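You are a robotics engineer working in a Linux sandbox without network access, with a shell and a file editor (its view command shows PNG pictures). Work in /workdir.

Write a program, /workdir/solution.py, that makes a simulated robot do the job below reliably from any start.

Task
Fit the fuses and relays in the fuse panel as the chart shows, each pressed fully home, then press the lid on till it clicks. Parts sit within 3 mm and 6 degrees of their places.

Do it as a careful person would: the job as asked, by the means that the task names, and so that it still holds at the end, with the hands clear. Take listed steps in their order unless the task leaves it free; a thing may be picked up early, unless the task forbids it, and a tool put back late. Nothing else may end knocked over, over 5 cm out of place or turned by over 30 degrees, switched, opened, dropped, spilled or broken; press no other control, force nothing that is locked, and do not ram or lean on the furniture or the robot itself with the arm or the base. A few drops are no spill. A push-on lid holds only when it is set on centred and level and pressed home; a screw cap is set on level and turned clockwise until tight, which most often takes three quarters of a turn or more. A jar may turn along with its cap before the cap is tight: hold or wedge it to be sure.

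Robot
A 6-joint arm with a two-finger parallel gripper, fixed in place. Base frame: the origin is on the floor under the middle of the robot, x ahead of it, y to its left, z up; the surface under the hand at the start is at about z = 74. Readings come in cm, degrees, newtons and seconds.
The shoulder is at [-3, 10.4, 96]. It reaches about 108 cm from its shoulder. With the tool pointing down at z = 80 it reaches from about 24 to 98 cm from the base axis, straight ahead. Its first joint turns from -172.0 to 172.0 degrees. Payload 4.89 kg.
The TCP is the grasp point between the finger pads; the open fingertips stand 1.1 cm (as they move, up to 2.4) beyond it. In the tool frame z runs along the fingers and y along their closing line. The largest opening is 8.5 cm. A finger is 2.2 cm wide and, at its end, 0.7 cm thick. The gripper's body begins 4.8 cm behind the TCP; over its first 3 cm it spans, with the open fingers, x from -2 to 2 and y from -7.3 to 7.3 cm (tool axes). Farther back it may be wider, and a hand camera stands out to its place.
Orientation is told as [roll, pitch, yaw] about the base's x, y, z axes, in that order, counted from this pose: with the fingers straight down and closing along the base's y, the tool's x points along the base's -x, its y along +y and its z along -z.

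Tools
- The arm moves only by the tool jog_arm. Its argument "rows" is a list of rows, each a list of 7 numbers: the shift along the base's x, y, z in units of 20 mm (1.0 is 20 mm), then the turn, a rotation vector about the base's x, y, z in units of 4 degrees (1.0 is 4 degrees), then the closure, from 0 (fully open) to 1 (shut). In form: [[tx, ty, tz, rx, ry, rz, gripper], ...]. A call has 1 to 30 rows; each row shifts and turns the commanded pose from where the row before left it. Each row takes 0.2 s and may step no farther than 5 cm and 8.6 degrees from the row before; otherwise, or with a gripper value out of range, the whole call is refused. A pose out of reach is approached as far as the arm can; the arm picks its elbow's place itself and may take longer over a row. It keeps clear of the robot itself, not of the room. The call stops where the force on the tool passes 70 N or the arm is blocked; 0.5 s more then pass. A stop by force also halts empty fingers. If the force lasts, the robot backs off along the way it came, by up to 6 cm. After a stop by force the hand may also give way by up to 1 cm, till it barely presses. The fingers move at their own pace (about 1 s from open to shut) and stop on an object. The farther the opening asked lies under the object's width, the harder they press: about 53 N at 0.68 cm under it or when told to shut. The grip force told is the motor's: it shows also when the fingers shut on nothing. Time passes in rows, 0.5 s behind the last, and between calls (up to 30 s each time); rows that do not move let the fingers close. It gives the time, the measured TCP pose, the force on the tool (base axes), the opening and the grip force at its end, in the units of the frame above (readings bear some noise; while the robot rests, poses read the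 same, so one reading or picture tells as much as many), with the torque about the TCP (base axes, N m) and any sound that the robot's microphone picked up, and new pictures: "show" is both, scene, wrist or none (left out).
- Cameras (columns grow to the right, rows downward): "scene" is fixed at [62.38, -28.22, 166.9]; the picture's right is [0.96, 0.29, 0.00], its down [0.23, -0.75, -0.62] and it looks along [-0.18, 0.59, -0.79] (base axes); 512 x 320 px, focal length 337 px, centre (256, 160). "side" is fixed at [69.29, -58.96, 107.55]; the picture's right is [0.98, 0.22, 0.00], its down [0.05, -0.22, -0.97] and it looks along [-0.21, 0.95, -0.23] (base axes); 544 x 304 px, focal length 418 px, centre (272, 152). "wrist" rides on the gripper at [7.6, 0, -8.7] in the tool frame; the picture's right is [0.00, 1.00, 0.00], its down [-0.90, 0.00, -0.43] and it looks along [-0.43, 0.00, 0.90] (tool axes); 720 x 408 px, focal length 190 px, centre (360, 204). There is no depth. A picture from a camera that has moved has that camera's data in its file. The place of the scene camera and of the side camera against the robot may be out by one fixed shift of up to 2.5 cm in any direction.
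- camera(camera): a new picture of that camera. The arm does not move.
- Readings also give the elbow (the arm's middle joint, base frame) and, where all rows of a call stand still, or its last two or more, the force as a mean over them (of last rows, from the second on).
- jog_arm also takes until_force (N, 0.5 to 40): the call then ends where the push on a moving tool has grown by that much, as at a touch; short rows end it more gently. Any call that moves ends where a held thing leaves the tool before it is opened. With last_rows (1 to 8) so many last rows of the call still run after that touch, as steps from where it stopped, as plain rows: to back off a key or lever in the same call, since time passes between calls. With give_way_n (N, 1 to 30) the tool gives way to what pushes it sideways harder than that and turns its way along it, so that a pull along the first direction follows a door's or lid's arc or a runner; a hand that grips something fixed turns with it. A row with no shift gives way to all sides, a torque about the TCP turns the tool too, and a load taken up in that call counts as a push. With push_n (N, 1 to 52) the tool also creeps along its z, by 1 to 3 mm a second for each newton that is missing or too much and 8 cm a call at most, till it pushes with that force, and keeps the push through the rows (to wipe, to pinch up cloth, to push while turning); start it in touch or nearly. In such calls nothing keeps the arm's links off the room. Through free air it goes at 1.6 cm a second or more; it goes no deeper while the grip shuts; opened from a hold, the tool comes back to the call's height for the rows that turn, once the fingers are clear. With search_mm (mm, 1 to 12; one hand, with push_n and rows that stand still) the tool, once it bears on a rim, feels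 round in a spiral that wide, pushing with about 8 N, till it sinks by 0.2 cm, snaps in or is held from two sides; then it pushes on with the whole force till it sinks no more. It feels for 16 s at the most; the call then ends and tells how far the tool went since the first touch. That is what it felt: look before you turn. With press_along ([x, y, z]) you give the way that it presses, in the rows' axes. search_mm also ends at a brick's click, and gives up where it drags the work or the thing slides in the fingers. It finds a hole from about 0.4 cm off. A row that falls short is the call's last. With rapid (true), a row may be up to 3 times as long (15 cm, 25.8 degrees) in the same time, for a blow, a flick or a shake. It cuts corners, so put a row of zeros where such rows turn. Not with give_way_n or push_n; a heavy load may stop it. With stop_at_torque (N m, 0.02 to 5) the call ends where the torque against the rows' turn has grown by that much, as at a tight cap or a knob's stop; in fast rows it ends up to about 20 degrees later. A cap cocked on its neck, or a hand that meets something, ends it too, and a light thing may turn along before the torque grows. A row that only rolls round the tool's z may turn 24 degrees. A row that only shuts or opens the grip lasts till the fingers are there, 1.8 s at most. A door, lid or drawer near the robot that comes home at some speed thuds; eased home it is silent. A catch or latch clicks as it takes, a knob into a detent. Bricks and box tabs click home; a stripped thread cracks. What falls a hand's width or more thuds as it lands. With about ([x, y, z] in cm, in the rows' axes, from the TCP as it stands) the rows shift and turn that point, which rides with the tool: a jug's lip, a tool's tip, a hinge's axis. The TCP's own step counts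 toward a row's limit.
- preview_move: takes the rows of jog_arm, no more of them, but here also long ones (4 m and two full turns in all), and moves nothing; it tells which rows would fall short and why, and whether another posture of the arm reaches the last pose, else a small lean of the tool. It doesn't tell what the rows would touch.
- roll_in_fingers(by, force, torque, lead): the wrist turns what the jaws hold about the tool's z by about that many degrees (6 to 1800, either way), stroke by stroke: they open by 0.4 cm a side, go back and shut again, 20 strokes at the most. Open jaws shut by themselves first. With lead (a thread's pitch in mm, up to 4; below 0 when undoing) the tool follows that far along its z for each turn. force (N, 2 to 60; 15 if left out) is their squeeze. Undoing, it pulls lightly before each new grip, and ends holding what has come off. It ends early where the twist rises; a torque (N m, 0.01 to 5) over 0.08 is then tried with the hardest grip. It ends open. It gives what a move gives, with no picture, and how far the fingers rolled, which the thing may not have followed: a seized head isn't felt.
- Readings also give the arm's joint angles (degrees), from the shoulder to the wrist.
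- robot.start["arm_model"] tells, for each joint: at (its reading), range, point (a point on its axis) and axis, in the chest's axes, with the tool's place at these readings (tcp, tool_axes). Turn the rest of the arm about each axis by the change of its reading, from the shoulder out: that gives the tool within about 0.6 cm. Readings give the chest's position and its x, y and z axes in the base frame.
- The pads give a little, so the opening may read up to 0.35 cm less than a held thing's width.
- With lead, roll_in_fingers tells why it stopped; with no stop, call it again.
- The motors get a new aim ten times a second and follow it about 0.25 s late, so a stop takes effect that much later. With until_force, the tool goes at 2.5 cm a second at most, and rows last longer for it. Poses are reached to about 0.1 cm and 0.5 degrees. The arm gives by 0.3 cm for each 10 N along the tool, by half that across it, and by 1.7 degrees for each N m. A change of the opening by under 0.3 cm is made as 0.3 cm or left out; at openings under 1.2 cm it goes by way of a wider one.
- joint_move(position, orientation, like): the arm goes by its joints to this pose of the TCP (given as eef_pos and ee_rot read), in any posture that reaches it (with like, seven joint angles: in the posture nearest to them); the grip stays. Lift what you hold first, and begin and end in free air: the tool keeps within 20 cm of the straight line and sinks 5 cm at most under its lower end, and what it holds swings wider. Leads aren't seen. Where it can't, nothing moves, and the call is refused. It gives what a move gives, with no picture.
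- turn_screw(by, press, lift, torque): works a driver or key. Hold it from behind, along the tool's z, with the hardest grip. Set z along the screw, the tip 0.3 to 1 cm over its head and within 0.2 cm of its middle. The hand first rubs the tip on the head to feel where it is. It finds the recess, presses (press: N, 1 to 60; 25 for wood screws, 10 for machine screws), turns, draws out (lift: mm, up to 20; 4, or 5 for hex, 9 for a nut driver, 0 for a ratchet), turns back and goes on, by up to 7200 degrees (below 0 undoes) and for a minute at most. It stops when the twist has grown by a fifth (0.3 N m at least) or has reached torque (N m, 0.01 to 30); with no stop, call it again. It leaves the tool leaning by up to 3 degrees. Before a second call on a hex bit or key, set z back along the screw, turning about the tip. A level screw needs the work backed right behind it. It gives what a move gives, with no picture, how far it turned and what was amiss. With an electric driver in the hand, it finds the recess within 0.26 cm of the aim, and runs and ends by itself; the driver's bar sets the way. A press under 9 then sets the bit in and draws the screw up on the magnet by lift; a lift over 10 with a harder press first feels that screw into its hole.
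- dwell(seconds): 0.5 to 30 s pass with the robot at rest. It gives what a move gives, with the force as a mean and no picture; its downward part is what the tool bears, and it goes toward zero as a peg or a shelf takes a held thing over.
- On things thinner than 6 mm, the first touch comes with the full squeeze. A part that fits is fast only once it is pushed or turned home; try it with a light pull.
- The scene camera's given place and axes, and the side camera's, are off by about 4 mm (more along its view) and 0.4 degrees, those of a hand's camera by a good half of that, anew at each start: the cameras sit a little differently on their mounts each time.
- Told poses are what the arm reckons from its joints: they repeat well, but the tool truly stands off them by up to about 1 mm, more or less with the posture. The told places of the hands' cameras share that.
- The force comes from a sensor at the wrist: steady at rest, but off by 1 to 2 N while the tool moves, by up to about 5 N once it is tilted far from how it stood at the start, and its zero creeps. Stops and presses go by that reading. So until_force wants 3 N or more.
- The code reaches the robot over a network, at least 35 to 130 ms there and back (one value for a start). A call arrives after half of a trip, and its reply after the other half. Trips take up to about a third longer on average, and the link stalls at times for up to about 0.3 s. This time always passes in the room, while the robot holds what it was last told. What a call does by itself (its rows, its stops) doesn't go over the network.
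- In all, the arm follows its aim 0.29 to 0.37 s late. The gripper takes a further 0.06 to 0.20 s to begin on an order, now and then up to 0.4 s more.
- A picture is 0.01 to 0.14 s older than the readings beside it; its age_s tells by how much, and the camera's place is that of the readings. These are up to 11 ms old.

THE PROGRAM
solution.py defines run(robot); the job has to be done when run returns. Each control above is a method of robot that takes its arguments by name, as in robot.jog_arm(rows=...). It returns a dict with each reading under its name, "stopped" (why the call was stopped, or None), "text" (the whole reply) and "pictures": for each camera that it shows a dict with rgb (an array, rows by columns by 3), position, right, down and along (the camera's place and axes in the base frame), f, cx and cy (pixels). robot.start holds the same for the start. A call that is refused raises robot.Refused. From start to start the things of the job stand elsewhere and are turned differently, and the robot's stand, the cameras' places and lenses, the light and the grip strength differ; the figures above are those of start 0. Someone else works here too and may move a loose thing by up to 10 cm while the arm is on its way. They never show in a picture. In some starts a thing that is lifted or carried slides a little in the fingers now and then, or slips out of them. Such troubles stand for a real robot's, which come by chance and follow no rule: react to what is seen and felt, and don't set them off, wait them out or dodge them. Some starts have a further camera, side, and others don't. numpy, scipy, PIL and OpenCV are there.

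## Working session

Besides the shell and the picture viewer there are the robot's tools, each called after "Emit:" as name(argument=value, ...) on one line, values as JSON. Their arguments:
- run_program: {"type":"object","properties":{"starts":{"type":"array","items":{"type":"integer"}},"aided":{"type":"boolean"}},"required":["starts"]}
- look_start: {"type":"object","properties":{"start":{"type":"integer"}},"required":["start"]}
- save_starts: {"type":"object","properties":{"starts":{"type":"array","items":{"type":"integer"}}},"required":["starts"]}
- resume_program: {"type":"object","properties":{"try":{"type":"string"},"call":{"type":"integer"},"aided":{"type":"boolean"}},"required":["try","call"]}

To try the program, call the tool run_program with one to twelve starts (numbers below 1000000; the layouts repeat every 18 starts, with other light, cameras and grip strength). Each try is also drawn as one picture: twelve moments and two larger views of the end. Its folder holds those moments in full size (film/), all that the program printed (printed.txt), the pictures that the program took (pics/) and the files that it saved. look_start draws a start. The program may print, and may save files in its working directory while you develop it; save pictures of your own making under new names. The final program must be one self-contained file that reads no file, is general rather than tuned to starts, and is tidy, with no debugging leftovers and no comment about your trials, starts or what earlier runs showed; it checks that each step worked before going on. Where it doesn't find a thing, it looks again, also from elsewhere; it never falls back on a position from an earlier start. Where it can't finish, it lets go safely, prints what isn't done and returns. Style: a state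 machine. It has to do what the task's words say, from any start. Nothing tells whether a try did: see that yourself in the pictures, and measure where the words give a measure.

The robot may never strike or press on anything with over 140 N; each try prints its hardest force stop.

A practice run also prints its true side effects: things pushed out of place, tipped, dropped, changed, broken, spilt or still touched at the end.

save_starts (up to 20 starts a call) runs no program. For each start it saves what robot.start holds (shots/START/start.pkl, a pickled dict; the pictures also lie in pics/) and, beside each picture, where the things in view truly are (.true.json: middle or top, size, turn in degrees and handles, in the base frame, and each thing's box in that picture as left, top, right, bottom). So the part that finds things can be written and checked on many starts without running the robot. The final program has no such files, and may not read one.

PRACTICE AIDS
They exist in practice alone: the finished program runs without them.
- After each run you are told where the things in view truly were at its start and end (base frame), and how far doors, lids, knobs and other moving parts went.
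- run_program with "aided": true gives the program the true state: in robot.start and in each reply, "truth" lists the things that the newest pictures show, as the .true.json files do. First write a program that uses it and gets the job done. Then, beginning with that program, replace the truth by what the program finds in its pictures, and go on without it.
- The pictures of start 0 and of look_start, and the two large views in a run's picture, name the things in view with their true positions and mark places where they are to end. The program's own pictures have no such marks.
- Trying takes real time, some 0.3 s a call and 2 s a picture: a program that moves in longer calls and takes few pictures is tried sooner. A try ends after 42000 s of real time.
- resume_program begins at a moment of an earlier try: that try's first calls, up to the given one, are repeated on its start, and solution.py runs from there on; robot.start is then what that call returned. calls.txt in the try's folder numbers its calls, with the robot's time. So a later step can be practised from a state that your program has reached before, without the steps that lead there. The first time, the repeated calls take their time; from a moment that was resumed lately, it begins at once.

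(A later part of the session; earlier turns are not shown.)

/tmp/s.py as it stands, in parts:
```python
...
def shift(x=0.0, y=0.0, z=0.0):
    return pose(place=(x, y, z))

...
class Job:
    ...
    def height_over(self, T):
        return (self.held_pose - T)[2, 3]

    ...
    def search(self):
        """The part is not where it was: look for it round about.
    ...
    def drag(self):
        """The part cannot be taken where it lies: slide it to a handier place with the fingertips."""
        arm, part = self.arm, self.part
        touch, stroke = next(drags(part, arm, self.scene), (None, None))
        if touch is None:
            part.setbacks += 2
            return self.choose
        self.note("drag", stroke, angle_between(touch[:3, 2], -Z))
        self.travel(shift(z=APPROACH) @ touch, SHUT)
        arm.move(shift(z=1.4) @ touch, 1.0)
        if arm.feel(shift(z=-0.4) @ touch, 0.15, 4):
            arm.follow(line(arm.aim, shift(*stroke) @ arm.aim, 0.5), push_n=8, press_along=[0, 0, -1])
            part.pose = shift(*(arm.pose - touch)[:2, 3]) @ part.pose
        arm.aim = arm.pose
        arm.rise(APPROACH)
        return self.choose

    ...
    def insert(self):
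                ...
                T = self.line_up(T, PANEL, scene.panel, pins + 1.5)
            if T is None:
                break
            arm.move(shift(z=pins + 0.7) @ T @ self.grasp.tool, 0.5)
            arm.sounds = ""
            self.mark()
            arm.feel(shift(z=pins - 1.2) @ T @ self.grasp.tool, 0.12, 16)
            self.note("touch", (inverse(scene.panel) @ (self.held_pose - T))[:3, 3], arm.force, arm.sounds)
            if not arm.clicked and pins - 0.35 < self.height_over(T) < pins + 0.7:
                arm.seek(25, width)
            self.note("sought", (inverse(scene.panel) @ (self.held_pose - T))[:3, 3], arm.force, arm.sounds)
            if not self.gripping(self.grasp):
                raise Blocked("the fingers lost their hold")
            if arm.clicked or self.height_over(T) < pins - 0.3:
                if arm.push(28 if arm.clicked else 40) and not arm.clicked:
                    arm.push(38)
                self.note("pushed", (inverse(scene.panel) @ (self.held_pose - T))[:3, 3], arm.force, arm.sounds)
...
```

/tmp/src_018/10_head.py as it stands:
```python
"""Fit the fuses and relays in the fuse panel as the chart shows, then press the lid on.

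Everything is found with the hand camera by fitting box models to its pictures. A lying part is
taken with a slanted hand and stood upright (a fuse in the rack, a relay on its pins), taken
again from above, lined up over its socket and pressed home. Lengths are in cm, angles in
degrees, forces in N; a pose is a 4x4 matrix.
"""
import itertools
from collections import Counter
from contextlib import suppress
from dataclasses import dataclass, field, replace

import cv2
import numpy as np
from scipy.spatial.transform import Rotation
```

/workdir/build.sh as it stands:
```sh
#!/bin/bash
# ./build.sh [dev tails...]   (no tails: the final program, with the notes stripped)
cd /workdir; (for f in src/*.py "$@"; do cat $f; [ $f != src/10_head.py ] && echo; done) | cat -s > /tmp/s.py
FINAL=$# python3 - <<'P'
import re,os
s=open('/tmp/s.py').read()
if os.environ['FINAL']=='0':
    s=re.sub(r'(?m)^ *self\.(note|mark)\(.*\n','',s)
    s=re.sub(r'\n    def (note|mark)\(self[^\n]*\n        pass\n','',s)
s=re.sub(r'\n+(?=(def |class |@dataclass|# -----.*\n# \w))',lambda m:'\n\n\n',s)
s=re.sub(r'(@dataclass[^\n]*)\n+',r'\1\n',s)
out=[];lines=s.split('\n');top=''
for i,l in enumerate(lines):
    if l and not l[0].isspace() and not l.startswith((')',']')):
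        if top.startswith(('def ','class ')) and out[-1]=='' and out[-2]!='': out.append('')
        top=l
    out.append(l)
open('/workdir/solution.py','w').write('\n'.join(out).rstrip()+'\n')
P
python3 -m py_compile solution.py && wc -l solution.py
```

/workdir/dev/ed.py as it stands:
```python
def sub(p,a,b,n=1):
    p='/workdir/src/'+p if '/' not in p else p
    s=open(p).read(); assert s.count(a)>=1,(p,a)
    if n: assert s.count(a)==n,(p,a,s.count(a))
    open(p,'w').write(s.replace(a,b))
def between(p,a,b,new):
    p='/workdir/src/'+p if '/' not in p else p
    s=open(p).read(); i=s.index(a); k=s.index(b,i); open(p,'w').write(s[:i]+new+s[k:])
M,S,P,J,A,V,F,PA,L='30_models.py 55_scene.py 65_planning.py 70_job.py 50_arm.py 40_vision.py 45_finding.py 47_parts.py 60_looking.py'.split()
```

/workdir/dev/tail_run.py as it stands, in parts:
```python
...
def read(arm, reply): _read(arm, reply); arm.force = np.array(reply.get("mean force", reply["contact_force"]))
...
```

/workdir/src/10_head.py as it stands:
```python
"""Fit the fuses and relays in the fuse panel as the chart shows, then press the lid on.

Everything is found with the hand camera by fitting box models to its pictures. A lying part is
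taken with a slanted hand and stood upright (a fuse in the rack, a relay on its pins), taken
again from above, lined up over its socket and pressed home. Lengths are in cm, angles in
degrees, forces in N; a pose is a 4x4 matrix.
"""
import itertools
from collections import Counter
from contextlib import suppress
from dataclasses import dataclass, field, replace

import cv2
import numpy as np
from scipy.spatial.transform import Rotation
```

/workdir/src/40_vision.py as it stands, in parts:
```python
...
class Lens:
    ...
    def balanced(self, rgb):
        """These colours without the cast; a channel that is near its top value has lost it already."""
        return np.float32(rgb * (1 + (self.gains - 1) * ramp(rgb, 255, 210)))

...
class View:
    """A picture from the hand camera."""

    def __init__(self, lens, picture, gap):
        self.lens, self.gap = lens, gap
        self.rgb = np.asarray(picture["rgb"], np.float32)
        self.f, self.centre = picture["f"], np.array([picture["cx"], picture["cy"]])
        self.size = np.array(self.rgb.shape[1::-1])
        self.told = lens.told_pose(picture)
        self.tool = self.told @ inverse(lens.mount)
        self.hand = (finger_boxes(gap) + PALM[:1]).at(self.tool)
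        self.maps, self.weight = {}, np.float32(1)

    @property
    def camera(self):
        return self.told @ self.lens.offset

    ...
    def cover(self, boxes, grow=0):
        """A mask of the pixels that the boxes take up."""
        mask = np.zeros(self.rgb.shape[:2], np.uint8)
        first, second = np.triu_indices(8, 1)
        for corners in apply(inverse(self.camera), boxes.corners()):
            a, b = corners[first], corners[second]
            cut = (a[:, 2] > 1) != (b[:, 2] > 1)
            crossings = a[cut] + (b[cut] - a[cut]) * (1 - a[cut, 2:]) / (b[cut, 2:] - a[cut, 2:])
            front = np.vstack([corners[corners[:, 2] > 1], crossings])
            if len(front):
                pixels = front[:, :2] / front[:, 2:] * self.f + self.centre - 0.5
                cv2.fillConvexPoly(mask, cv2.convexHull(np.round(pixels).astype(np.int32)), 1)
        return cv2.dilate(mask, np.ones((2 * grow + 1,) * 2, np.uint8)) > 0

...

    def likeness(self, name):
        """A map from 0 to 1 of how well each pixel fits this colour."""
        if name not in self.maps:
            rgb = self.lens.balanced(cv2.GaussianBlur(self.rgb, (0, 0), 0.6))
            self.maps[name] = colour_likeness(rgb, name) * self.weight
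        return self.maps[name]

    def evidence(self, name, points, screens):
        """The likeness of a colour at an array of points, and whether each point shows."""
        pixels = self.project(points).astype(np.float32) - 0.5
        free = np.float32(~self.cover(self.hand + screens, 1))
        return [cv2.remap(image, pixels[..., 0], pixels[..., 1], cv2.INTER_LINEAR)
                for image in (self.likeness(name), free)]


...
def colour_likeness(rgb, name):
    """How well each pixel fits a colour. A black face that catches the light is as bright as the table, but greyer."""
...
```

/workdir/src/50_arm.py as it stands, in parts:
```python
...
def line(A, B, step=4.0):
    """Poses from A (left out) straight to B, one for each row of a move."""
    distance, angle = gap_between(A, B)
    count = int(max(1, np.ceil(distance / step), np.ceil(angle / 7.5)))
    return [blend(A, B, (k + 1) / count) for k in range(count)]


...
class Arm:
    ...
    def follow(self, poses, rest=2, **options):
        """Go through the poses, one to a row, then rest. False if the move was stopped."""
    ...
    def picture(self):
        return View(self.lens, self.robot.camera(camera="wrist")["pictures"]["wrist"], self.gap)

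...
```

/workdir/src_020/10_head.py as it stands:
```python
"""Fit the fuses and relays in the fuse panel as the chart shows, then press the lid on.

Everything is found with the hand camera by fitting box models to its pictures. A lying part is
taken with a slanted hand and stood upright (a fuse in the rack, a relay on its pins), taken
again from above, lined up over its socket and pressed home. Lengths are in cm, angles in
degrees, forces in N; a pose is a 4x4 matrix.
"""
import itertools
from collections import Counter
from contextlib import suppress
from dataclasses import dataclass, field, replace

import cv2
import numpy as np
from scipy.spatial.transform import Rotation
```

View /workdir/runs/021_start49/film.png

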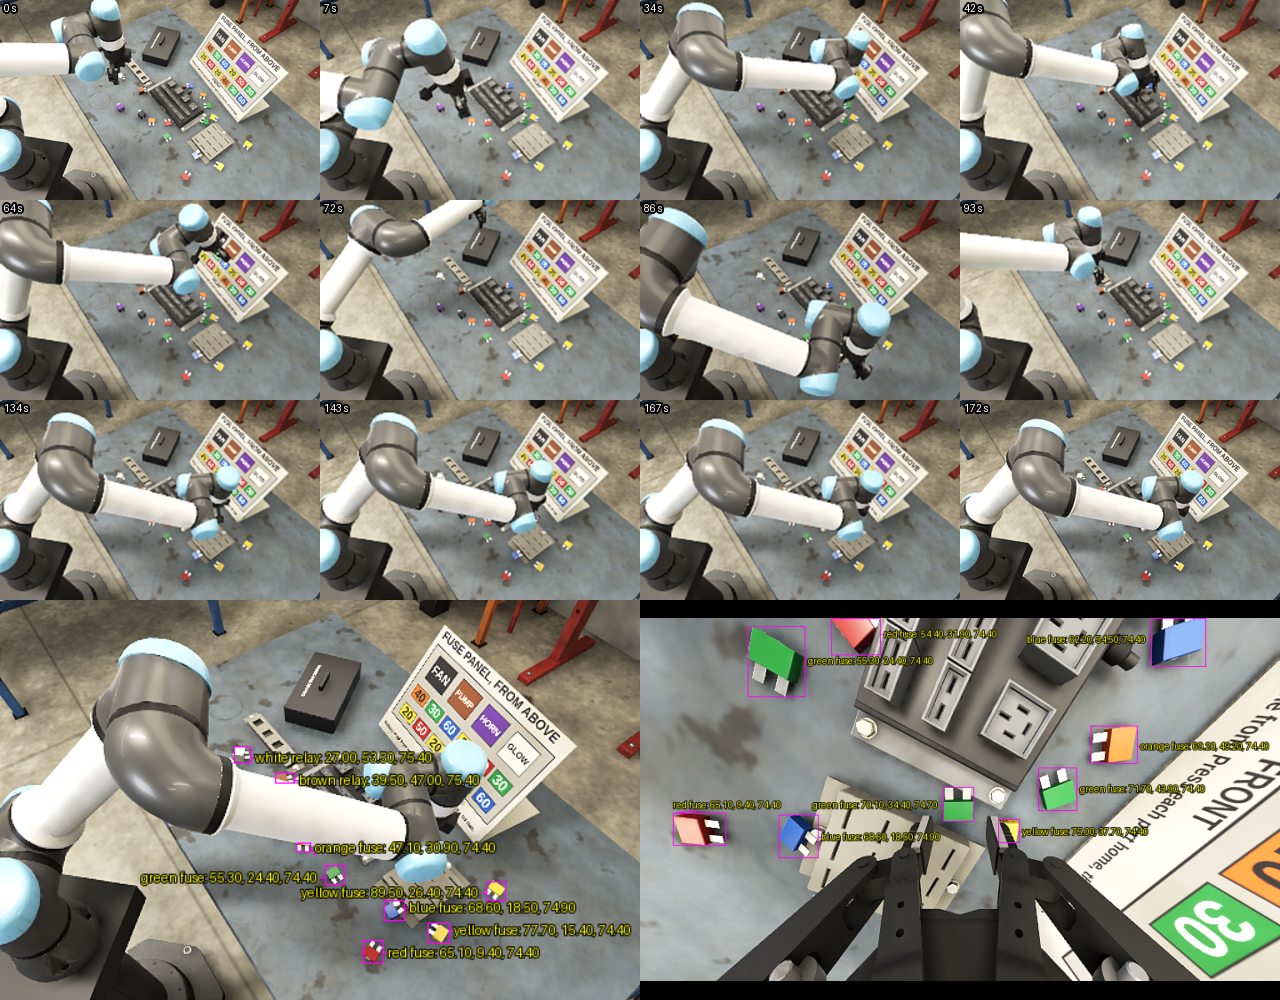

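```bash
cd /workdir/dev && python3 - <<'P'
from ed import *
sub('10_head.py','from dataclasses import dataclass, field, replace\n','from dataclasses import dataclass, field, replace\nfrom functools import lru_cache\n')
sub(V,'''        self.rgb = np.asarray(picture["rgb"], np.float32)
''','''        self.raw = np.asarray(picture["rgb"], np.uint8)
''')
sub(V,'np.array(self.rgb.shape[1::-1])','np.array(self.raw.shape[1::-1])')
sub(V,'np.zeros(self.rgb.shape[:2], np.uint8)','np.zeros(self.raw.shape[:2], np.uint8)')
sub(V,'''        self.maps, self.weight = {}, np.float32(1)

''','''        self.weight = np.float32(1)

    @property
    @lru_cache(maxsize=7)
    def rgb(self):
        return np.float32(self.raw)

''')
between(V,'    def likeness(self, name):','    def evidence(','''    @lru_cache(maxsize=24)
    def likeness(self, name):
        """A map from 0 to 1 of how well each pixel fits this colour."""
        rgb = self.lens.balanced(cv2.GaussianBlur(self.rgb, (0, 0), 0.6))
        return np.float32(colour_likeness(rgb, name) * self.weight)

''')
sub(V,'"""A picture from the hand camera."""','"""A picture from the hand camera. What is derived from it is kept only while in use, to spare memory."""')
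import re
for f in ('tail_run.py','st.py'):
    s=open(f).read(); s=re.sub(r'(?m)^(lib\.)?View\.__[gs]etstate__.*\n','',s); open(f,'w').write(s)
P
OMP_NUM_THREADS=1 python3 t_mem.py; cd ..; python3 - <<'P'
import glob,re,numpy as np
def vec(l): return np.array(re.search(r'\[([^\]]*)\]',l).group(1).replace(',',' ').split(),float)
for r in glob.glob('runs/021_*/trace.txt'):
    T=open(r).read().split('\n'); cur=None; out=[]
    for l in T:
        if not l.startswith(' '): cur=l.split()[5:8]
        elif cur and cur[0]=='insert':
            if l.strip().startswith('touch'): out.append([cur[2][0],vec(l)[2]])
            if l.strip().startswith(('sought','pushed')): out[-1]+=[vec(l)[2],'snap' in l]
    if len(out)>5: print(r,'\n  ',' '.join('%s %.2f>%.2f%s>%.2f%s;'%(o[0],o[1],o[2],'*'*o[3],o[4] if len(o)>4 else 9,'*'*o[5] if len(o)>4 else '') for o in out))
P
python3 dev/sum.py 021 | cut -c1-230
```

```text
bare 12
imported 84
views rss 118 max 118 held 23 peak 23 cpu 0.3
panel rss 143 max 157 held 36 peak 53 cpu 6.8
chart rss 162 max 162 held 43 peak 59 cpu 2.1
lid rss 168 max 181 held 50 peak 71 cpu 2.2
lid far rss 199 max 212 held 74 peak 96 cpu 6.1
red 0.85 rss 210 max 212 held 74 peak 95 cpu 2.9
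orange 0.74 rss 206 max 212 held 74 peak 95 cpu 6.5
yellow 0.87 rss 207 max 212 held 74 peak 95 cpu 6.5
green 0.90 rss 210 max 212 held 74 peak 95 cpu 3.2
blue 0.82 rss 210 max 212 held 74 peak 95 cpu 5.3
black 0.82 rss 208 max 212 held 74 peak 97 cpu 10.0
brown 0.72 rss 211 max 212 held 74 peak 95 cpu 4.7
purple 0.83 rss 213 max 213 held 74 peak 95 cpu 1.8
white 0.69 rss 198 max 213 held 74 peak 94 cpu 7.0
perched rss 250 max 286 held 74 peak 140 cpu 16.1
perched rss 233 max 294 held 74 peak 151 cpu 10.4
runs/021_start43/trace.txt 
   f 0.49>0.49>-0.37*; f 0.41>0.41>-0.43*; f 0.52>0.52>-0.27*; f 0.55>0.55>-0.21*; r 0.62>0.62>-0.06*; f 0.45>0.45>-0.35*; f 0.49>0.49>-0.29*; r 0.65>0.65>0.03*; f 0.51>0.51>-0.24*; f 0.50>0.50>-0.28*; r 0.66>0.66>0.04*; f 0.51>0.51>-0.03*; f 0.47>0.47>-0.25*; f 0.51>0.51>-0.40*; r 0.72>0.72>0.13*; f 0.47>0.47>-0.22*;
runs/021_start56/trace.txt 
   f 0.52>0.52>-0.13*; r 0.57>0.57>0.02*; f 1.07>-0.08*>-0.09*; f 0.44>0.44>-0.22*; r 0.59>0.59>0.01*; f 0.51>0.51>-0.26*; r 0.65>0.65>0.07*; f 0.51>0.51>-0.23*; f 0.40>0.40>-0.29*; r 0.59>0.59>-0.01*; f 0.55>0.55>-0.22*; f 0.37>0.37>-0.13*; f 1.25>0.02*>0.02*; f 0.43>0.43>-0.22*; f 0.56>0.56>-0.23*; f 0.47>0.47>-0.25*;
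runs/021_start27/trace.txt 
   f 0.45>0.45>-0.32*; f 0.42>0.42>-0.14*; f 0.49>0.49>-0.31*; f 1.11>-0.04*>-0.04*; f 0.51>0.51>-0.21*; f 0.43>0.43>-0.22*; r 0.63>0.63>0.06*; f 0.53>0.53>-0.18*; r 0.62>0.62>0.11*; f 1.25>0.37>-0.25*; f 0.55>0.55>-0.38*; f 0.48>0.48>-0.17*; r 0.86>0.80>0.29*; f 0.47>0.47>-0.26*; f 1.05>-0.08*>-0.08*; r 0.55>0.55>0.06*;
runs/021_start46/trace.txt 
   f 0.44>0.44>-0.31*; f 0.56>0.56>-0.20*; r 0.63>0.63>0.03*; f 0.50>0.50>-0.18*; f 0.56>0.56>-0.28*; f 0.43>0.43>-0.29*; r 0.60>0.60>0.00*; r 0.57>0.57>0.00*; f 0.46>0.46>-0.22*; f 0.46>0.46>-0.24*; f 0.35>0.35>-0.36*; r 0.71>0.71>0.11*; f 0.56>0.56>-0.43*; f 0.40>0.40>-0.26*; f 0.35>0.35>-0.28*; f 0.46>0.46>-0.12*;
021_start16 read_chart:2 survey:1 {}
021_start19 read_chart:2 survey:1 inspect:3 take:2 lay:1 stand:1 {}
021_start23 read_chart:2 survey:1 inspect:1 take:1 {}
021_start27 read_chart:2 survey:1 inspect:41 take:41 lay:9 !stopped in row 10: the:1 dropped:2 search:2 stand:16 insert:16 confirm:17 !stopped in row 7: the:1 check_panel:2 pressed:1 find_lid:1 set_lid:1 {'purple relay': (1, 4)}
021_start29 read_chart:2 survey:1 inspect:1 take:1 lay:1 {}
021_start33 read_chart:2 survey:1 inspect:1 take:1 lay:1 {}
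021_start41 read_chart:2 survey:1 inspect:2 take:2 lay:1 stand:1 {}
021_start43 read_chart:2 survey:1 inspect:41 take:41 lay:9 stand:16 insert:16 confirm:16 check_panel:1 find_lid:1 set_lid:1 {}
021_start46 read_chart:2 survey:1 inspect:50 take:49 lay:11 stand:18 insert:18 confirm:16 !stopped in row 11: the:1 dropped:4 search:5 !stopped in row 12: the:1 !stopped in row 7: the:1 !stopped in row 10: the:1 check_panel:1 find
021_start49 read_chart:2 survey:1 inspect:3 take:3 drag:1 {}
021_start56 read_chart:2 survey:1 inspect:39 take:39 lay:8 stand:15 insert:16 confirm:17 check_panel:2 pressed:1 find_lid:1 set_lid:1 {}
021_start59 read_chart:2 survey:1 inspect:1 take:1 {}
```

```bash
cd /workdir && cat > solution.py <<'P'
import numpy as np
def run(robot):
    s=robot.start; print(s['eef_pos'],s['contact_force'])
    d=0.25/np.sqrt(2)
    for k in range(2):
        try:
            r=robot.jog_arm(rows=[[-d,-d,0,0,0,0,1]]*8+[[0,0,0,0,0,0,1]]*2,push_n=8,press_along=[0,0,-1],until_force=20,show='wrist')
            print(r['eef_pos'],r['contact_force'],r['torque'],r['stopped'],[l for l in r['text'].split('\n') if 'went' in l or 'heard' in l])
        except robot.Refused as e: print('refused',e); break
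P
```

```text
(no output)
```

Emit:
resume_program(try="021_start49", call=49, aided=true)

```text
start 49: the program ran to its end; ended at 153 s after 2 calls; force stops 0; side effects: none; picture: runs/022_start49/film.png
truly, at the start (base frame, cm): black relay middle [41.8, 33.8, 75.4], turned 139.0 degrees; brown relay middle [39.5, 47.0, 75.4], turned -50.0 degrees; purple relay middle [31.1, 35.7, 75.4], turned 136.0 degrees; white relay middle [27.0, 53.5, 75.4], turned 4.0 degrees; orange fuse middle [47.1, 30.9, 74.4], turned -173.0 degrees; green fuse middle [55.3, 24.4, 74.4], turned -138.0 degrees; blue fuse middle [68.6, 18.5, 74.9], turned -54.0 degrees; yellow fuse middle [75.0, 37.7, 74.4], turned -110.0 degrees; red fuse middle [65.1, 9.4, 74.4], turned -26.0 degrees; green fuse middle [70.6, 35.1, 74.7], turned 71.0 degrees; yellow fuse middle [89.5, 26.4, 74.4], turned 147.0 degrees; red fuse middle [54.4, 31.9, 74.4], turned 19.0 degrees; yellow fuse middle [77.7, 15.4, 74.4], turned 62.0 degrees; orange fuse middle [69.2, 49.2, 74.4], turned 170.0 degrees; green fuse middle [71.7, 43.9, 74.4], turned 95.0 degrees; blue fuse middle [62.2, 54.5, 74.4], turned 89.0 degrees
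truly, at the end (base frame, cm): black relay middle [41.8, 33.8, 75.4], turned 139.0 degrees; brown relay middle [39.5, 47.0, 75.4], turned -50.0 degrees; purple relay middle [31.1, 35.7, 75.4], turned 136.0 degrees; white relay middle [27.0, 53.5, 75.4], turned 4.0 degrees; orange fuse middle [47.1, 30.9, 74.4], turned -173.0 degrees; green fuse middle [55.3, 24.4, 74.4], turned -138.0 degrees; blue fuse middle [68.6, 18.5, 74.9], turned -54.0 degrees; yellow fuse middle [75.0, 37.7, 74.4], turned -110.0 degrees; red fuse middle [65.1, 9.4, 74.4], turned -26.0 degrees; green fuse middle [69.1, 32.2, 75.4], turned 153.0 degrees; yellow fuse middle [89.5, 26.4, 74.4], turned 147.0 degrees; red fuse middle [54.4, 31.9, 74.4], turned 19.0 degrees; yellow fuse middle [77.7, 15.4, 74.4], turned 62.0 degrees; orange fuse middle [69.2, 49.2, 74.4], turned 170.0 degrees; green fuse middle [71.7, 43.9, 74.4], turned 95.0 degrees; blue fuse middle [62.2, 54.5, 74.4], turned 89.0 degrees
[71.11, 34.85, 77.56] [-0.2, -0.8, 2.3]
[68.35, 32.18, 77.35] [2.1, 0.0, 8.2] [-0.02, 0.0, -0.01] None []
[65.62, 29.45, 76.4] [3.9, 2.9, 6.9] [0.02, 0.13, 0.0] None []
```

```bash
cd /workdir/dev && python3 - <<'P'
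from ed import *
sub(J,'''            arm.follow(line(arm.aim, shift(*stroke) @ arm.aim, 0.5), push_n=8, press_along=[0, 0, -1])
''','''            arm.follow(line(arm.aim, shift(*stroke) @ arm.aim, 0.4), push_n=8, press_along=[0, 0, -1], until_force=25)
''')
sub(J,'pins - 0.35 < self.height_over(T) < pins + 0.7','pins - 0.3 <= self.height_over(T) < pins + 0.7')
P
cd .. && ./build.sh && python3 dev/unused.py && awk 'length>120' solution.py && cp solution.py final_a.py && sed -n '/^# The job, as a state/,$p' solution.py | sed -n '1,60p;385,470p;600,700p'
```

```text
2250 solution.py
unused def run
unused def __len__
unused def __getitem__
unused def __add__
attrs never read set()
# The job, as a state machine: each state does one step, checks it and names the next state
# ---------------------------------------------------------------------------------------------

SQUEEZE = 0.7
ALMOST_HOME = 0.2
FIXTURE_SPREAD = (0.15, 0.15, 0.1, 0.1, 0.1, 0.3)
SURVEY = "not all parts could be found and fitted"


class Stuck(Exception):
    """The job cannot go on."""


class Job:
    def __init__(self, robot):
        self.arm, self.scene = Arm(robot), Scene()
        self.counts = Counter()
        self.first_views, self.readings = [], []
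        self.part = self.grasp = self.taken_at = None
        self.part_views = []
        self.calibrated = self.lid_on = False
        self.trouble = None

    # Steps that several states share

    def count(self, what, limit):
        """How often this has come up before; too often ends the job."""
        self.counts[what] += 1
        if self.counts[what] > limit:
            raise Stuck(what)
        return self.counts[what] - 1

    @property
    def front(self):
        """The hand's yaw at which the camera is toward the panel's front."""
        return bearing(self.scene.panel[:3, 1])

    @property
    def held_pose(self):
        return self.arm.pose @ inverse(self.grasp.tool)

    @property
    def on_table(self):
        return lowest(self.part.shape.solid.at(self.part.pose)) < self.scene.table + 0.5

    def travel(self, goal, opening=None):
        self.arm.travel(goal, self.scene.obstacles(self.grasp and self.part), self.scene.table, opening)

    def look_at(self, target, distance, yaw, pitch=0.0):
        """A picture of the target, taken with the open hand turned by yaw from the front."""
        poses = viewpoints(self.arm, self.scene, target, distance, self.front + yaw, pitch)
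        return look_from(self.arm, self.scene, poses)

    def look_again(self, earlier_views):
        """Earlier pictures taken once more, to show what has come there since."""
        views = []
        for earlier in earlier_views:
            with suppress(Blocked):
                views.append(look_from(self.arm, self.scene, [earlier.tool]))
                views[-1].compare_with(earlier, self.scene.table)
        if T is None:
            return self.put_back
        self.travel(shift(z=3) @ T @ self.grasp.tool)
        self.measure_hold(arm.picture())
        goal = T @ self.grasp.tool
        arm.move(shift(z=1.5) @ goal, 1.0)
        if arm.feel(shift(z=-0.2) @ goal, 0.13, 3):
            if self.height_over(T) > 0.6:
                scene.bumps += Boxes.of(block(*T[:2, 3], 2, 2, scene.table, scene.table + 0.5))
                raise Blocked("the place is not free")
            arm.rise(0.1)
        self.let_go()
        return self.choose

    def lay(self):
        """Lay the part in the open, where it can be taken in a better way."""
        places = lying_places(self.arm, self.scene, self.part)
        return self.set_down(places + [shift(z=0.3) @ T for T in places])

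    def stand(self):
        """Stand the part on its pins, so that it can be taken from above."""
        arm, scene, part = self.arm, self.scene, self.part
        places = standing_places(arm, scene, part)
        if part.shape is RELAY:
            return self.set_down(places)
        for width in (0.4, 0.7):
            T = self.free_place(self.grasp, places)
            if T is not None:
                T = self.line_up(T, FUSE_RACK, scene.panel @ RACKS_ON_PANEL[FUSE_RACK], 2.2)
            if T is None:
                break
            arm.move(shift(z=1.5) @ T @ self.grasp.tool, 0.5)
            if not arm.feel(shift(z=-1.0) @ T @ self.grasp.tool, 0.13, 3):
                break
            if self.height_over(T) > 0.1:
                arm.seek(9, width)
            if self.height_over(T) < 0.4 and self.gripping(self.grasp):
                arm.rise(0.15)
                self.let_go()
                return self.choose
            arm.rise(2)
        part.setbacks += 1
        return self.lay

    def insert(self):
        """Push the part's pins straight into its socket, feeling for the slots if they miss, then push it home."""
        arm, scene, part = self.arm, self.scene, self.part
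        pins = part.shape.pin_length
        for width in (0.3, 0.5):
            T = self.free_place(self.grasp, socket_places(scene, part))
            if T is not None:
                T = self.line_up(T, PANEL, scene.panel, pins + 1.5)
            if T is None:
                break
            arm.move(shift(z=pins + 0.7) @ T @ self.grasp.tool, 0.5)
            arm.sounds = ""
            arm.feel(shift(z=pins - 1.2) @ T @ self.grasp.tool, 0.12, 16)
            if not arm.clicked and pins - 0.3 <= self.height_over(T) < pins + 0.7:
                arm.seek(25, width)
            if not self.gripping(self.grasp):
                raise Blocked("the fingers lost their hold")
            if arm.clicked or self.height_over(T) < pins - 0.3:
                if arm.push(28 if arm.clicked else 40) and not arm.clicked:
                    arm.push(38)
                self.let_go()
                part.socket = scene.socket_at(T)
                return self.confirm
            arm.rise(2)
        part.setbacks += 1
        return self.stand

    def seat_error(self, part, views):
        """How high a part stands over its seat in these views (None if it is not upright in its socket)."""
        scene, seat = self.scene, self.scene.seat(part.socket)
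        panel = fit_edges(PANEL, scene.panel, views, FIXTURE_SPREAD, scene.loose_things(), reaches=(3,))
        seat = panel.pose @ inverse(scene.panel) @ seat
        screens = scene.things(part)
        fits = [fit_edges(part.shape, shift(z=up) @ seat, views, (0.05, 0.05, 0.2, 1, 1, 1), screens, reaches=(3,))
                for up in (0, 0.45, 0.9)]
        sure, height = max((sureness(part.shape, part.colour, fit, views, screens), (fit.pose - seat)[2, 3])
                           for fit in fits)
        return height if sure > 0.4 else None

    def confirm(self):
        """See that the part stands in its socket, and press on it unless it was heard to go home."""
        arm, scene, part = self.arm, self.scene, self.part
        if self.grasp:
            return self.put_back
        if not self.calibrated:
            return self.overview
        if not all(scene.wanted):
            return self.read_chart
        return self.find_lid if self.part and self.part is scene.lid else self.choose

    def dropped(self):
        """The part has left the fingers: it should be somewhere below them."""
        part, T = self.part, self.held_pose
        part.pose = shift(z=self.scene.table - lowest(part.shape.solid.at(T))) @ T
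        self.hold(None)
        self.arm.follow(line(self.arm.aim, shift(z=APPROACH) @ self.arm.aim, 1.0))
        return self.find_lid if part.shape is LID else self.search

    def put_back(self):
        """Put what the hand holds down where it was taken, or else straight below."""
        arm, goal = self.arm, self.taken_at
        self.part.setbacks += 1
        try:
            self.travel(shift(z=3) @ goal)
        except Blocked:
            goal = shift(z=self.scene.table - lowest(arm.load.at(arm.aim))) @ arm.aim
        arm.grip(arm.opening)
        if not self.gripping(self.grasp):
            return self.dropped
        if arm.feel(shift(z=-0.2) @ goal, 0.15, 4):
            arm.rise(0.1)
        self.let_go()
        return self.find_lid if self.part.shape is LID else self.choose

    def finish(self):
        """Let go of anything still held, lift the hand clear and tell how the job stands."""
        arm, scene = self.arm, self.scene
        with suppress(Blocked, arm.robot.Refused):
            if self.grasp:
                self.put_back()
            arm.opening = FULL_GAP
            arm.rise(max(1, scene.table + 22 - arm.pose[2, 3]), 3.0)
        if self.lid_on:
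            print("All fuses and relays are in their sockets and the lid is on.")
        else:
            empty = [f"{scene.wanted[k] or 'unread'} {NAMES[SOCKETS[k][0]]}" for k in scene.open_sockets()]
            print(f"Not finished: {self.trouble}. The lid is not on. Not fitted: {', '.join(empty) or 'nothing'}.")

    def step(self, state):
        """Run a state and give the next; a stopped move or a fit with nothing to go on leads to recover."""
        try:
            return state()
        except (Blocked, self.arm.robot.Refused, ValueError, IndexError):
            return self.recover
        except Stuck as trouble:
            self.trouble = trouble
            return self.finish


def run(robot):
    job = Job(robot)
    state = job.overview
    while state:
        state = job.step(state)
```

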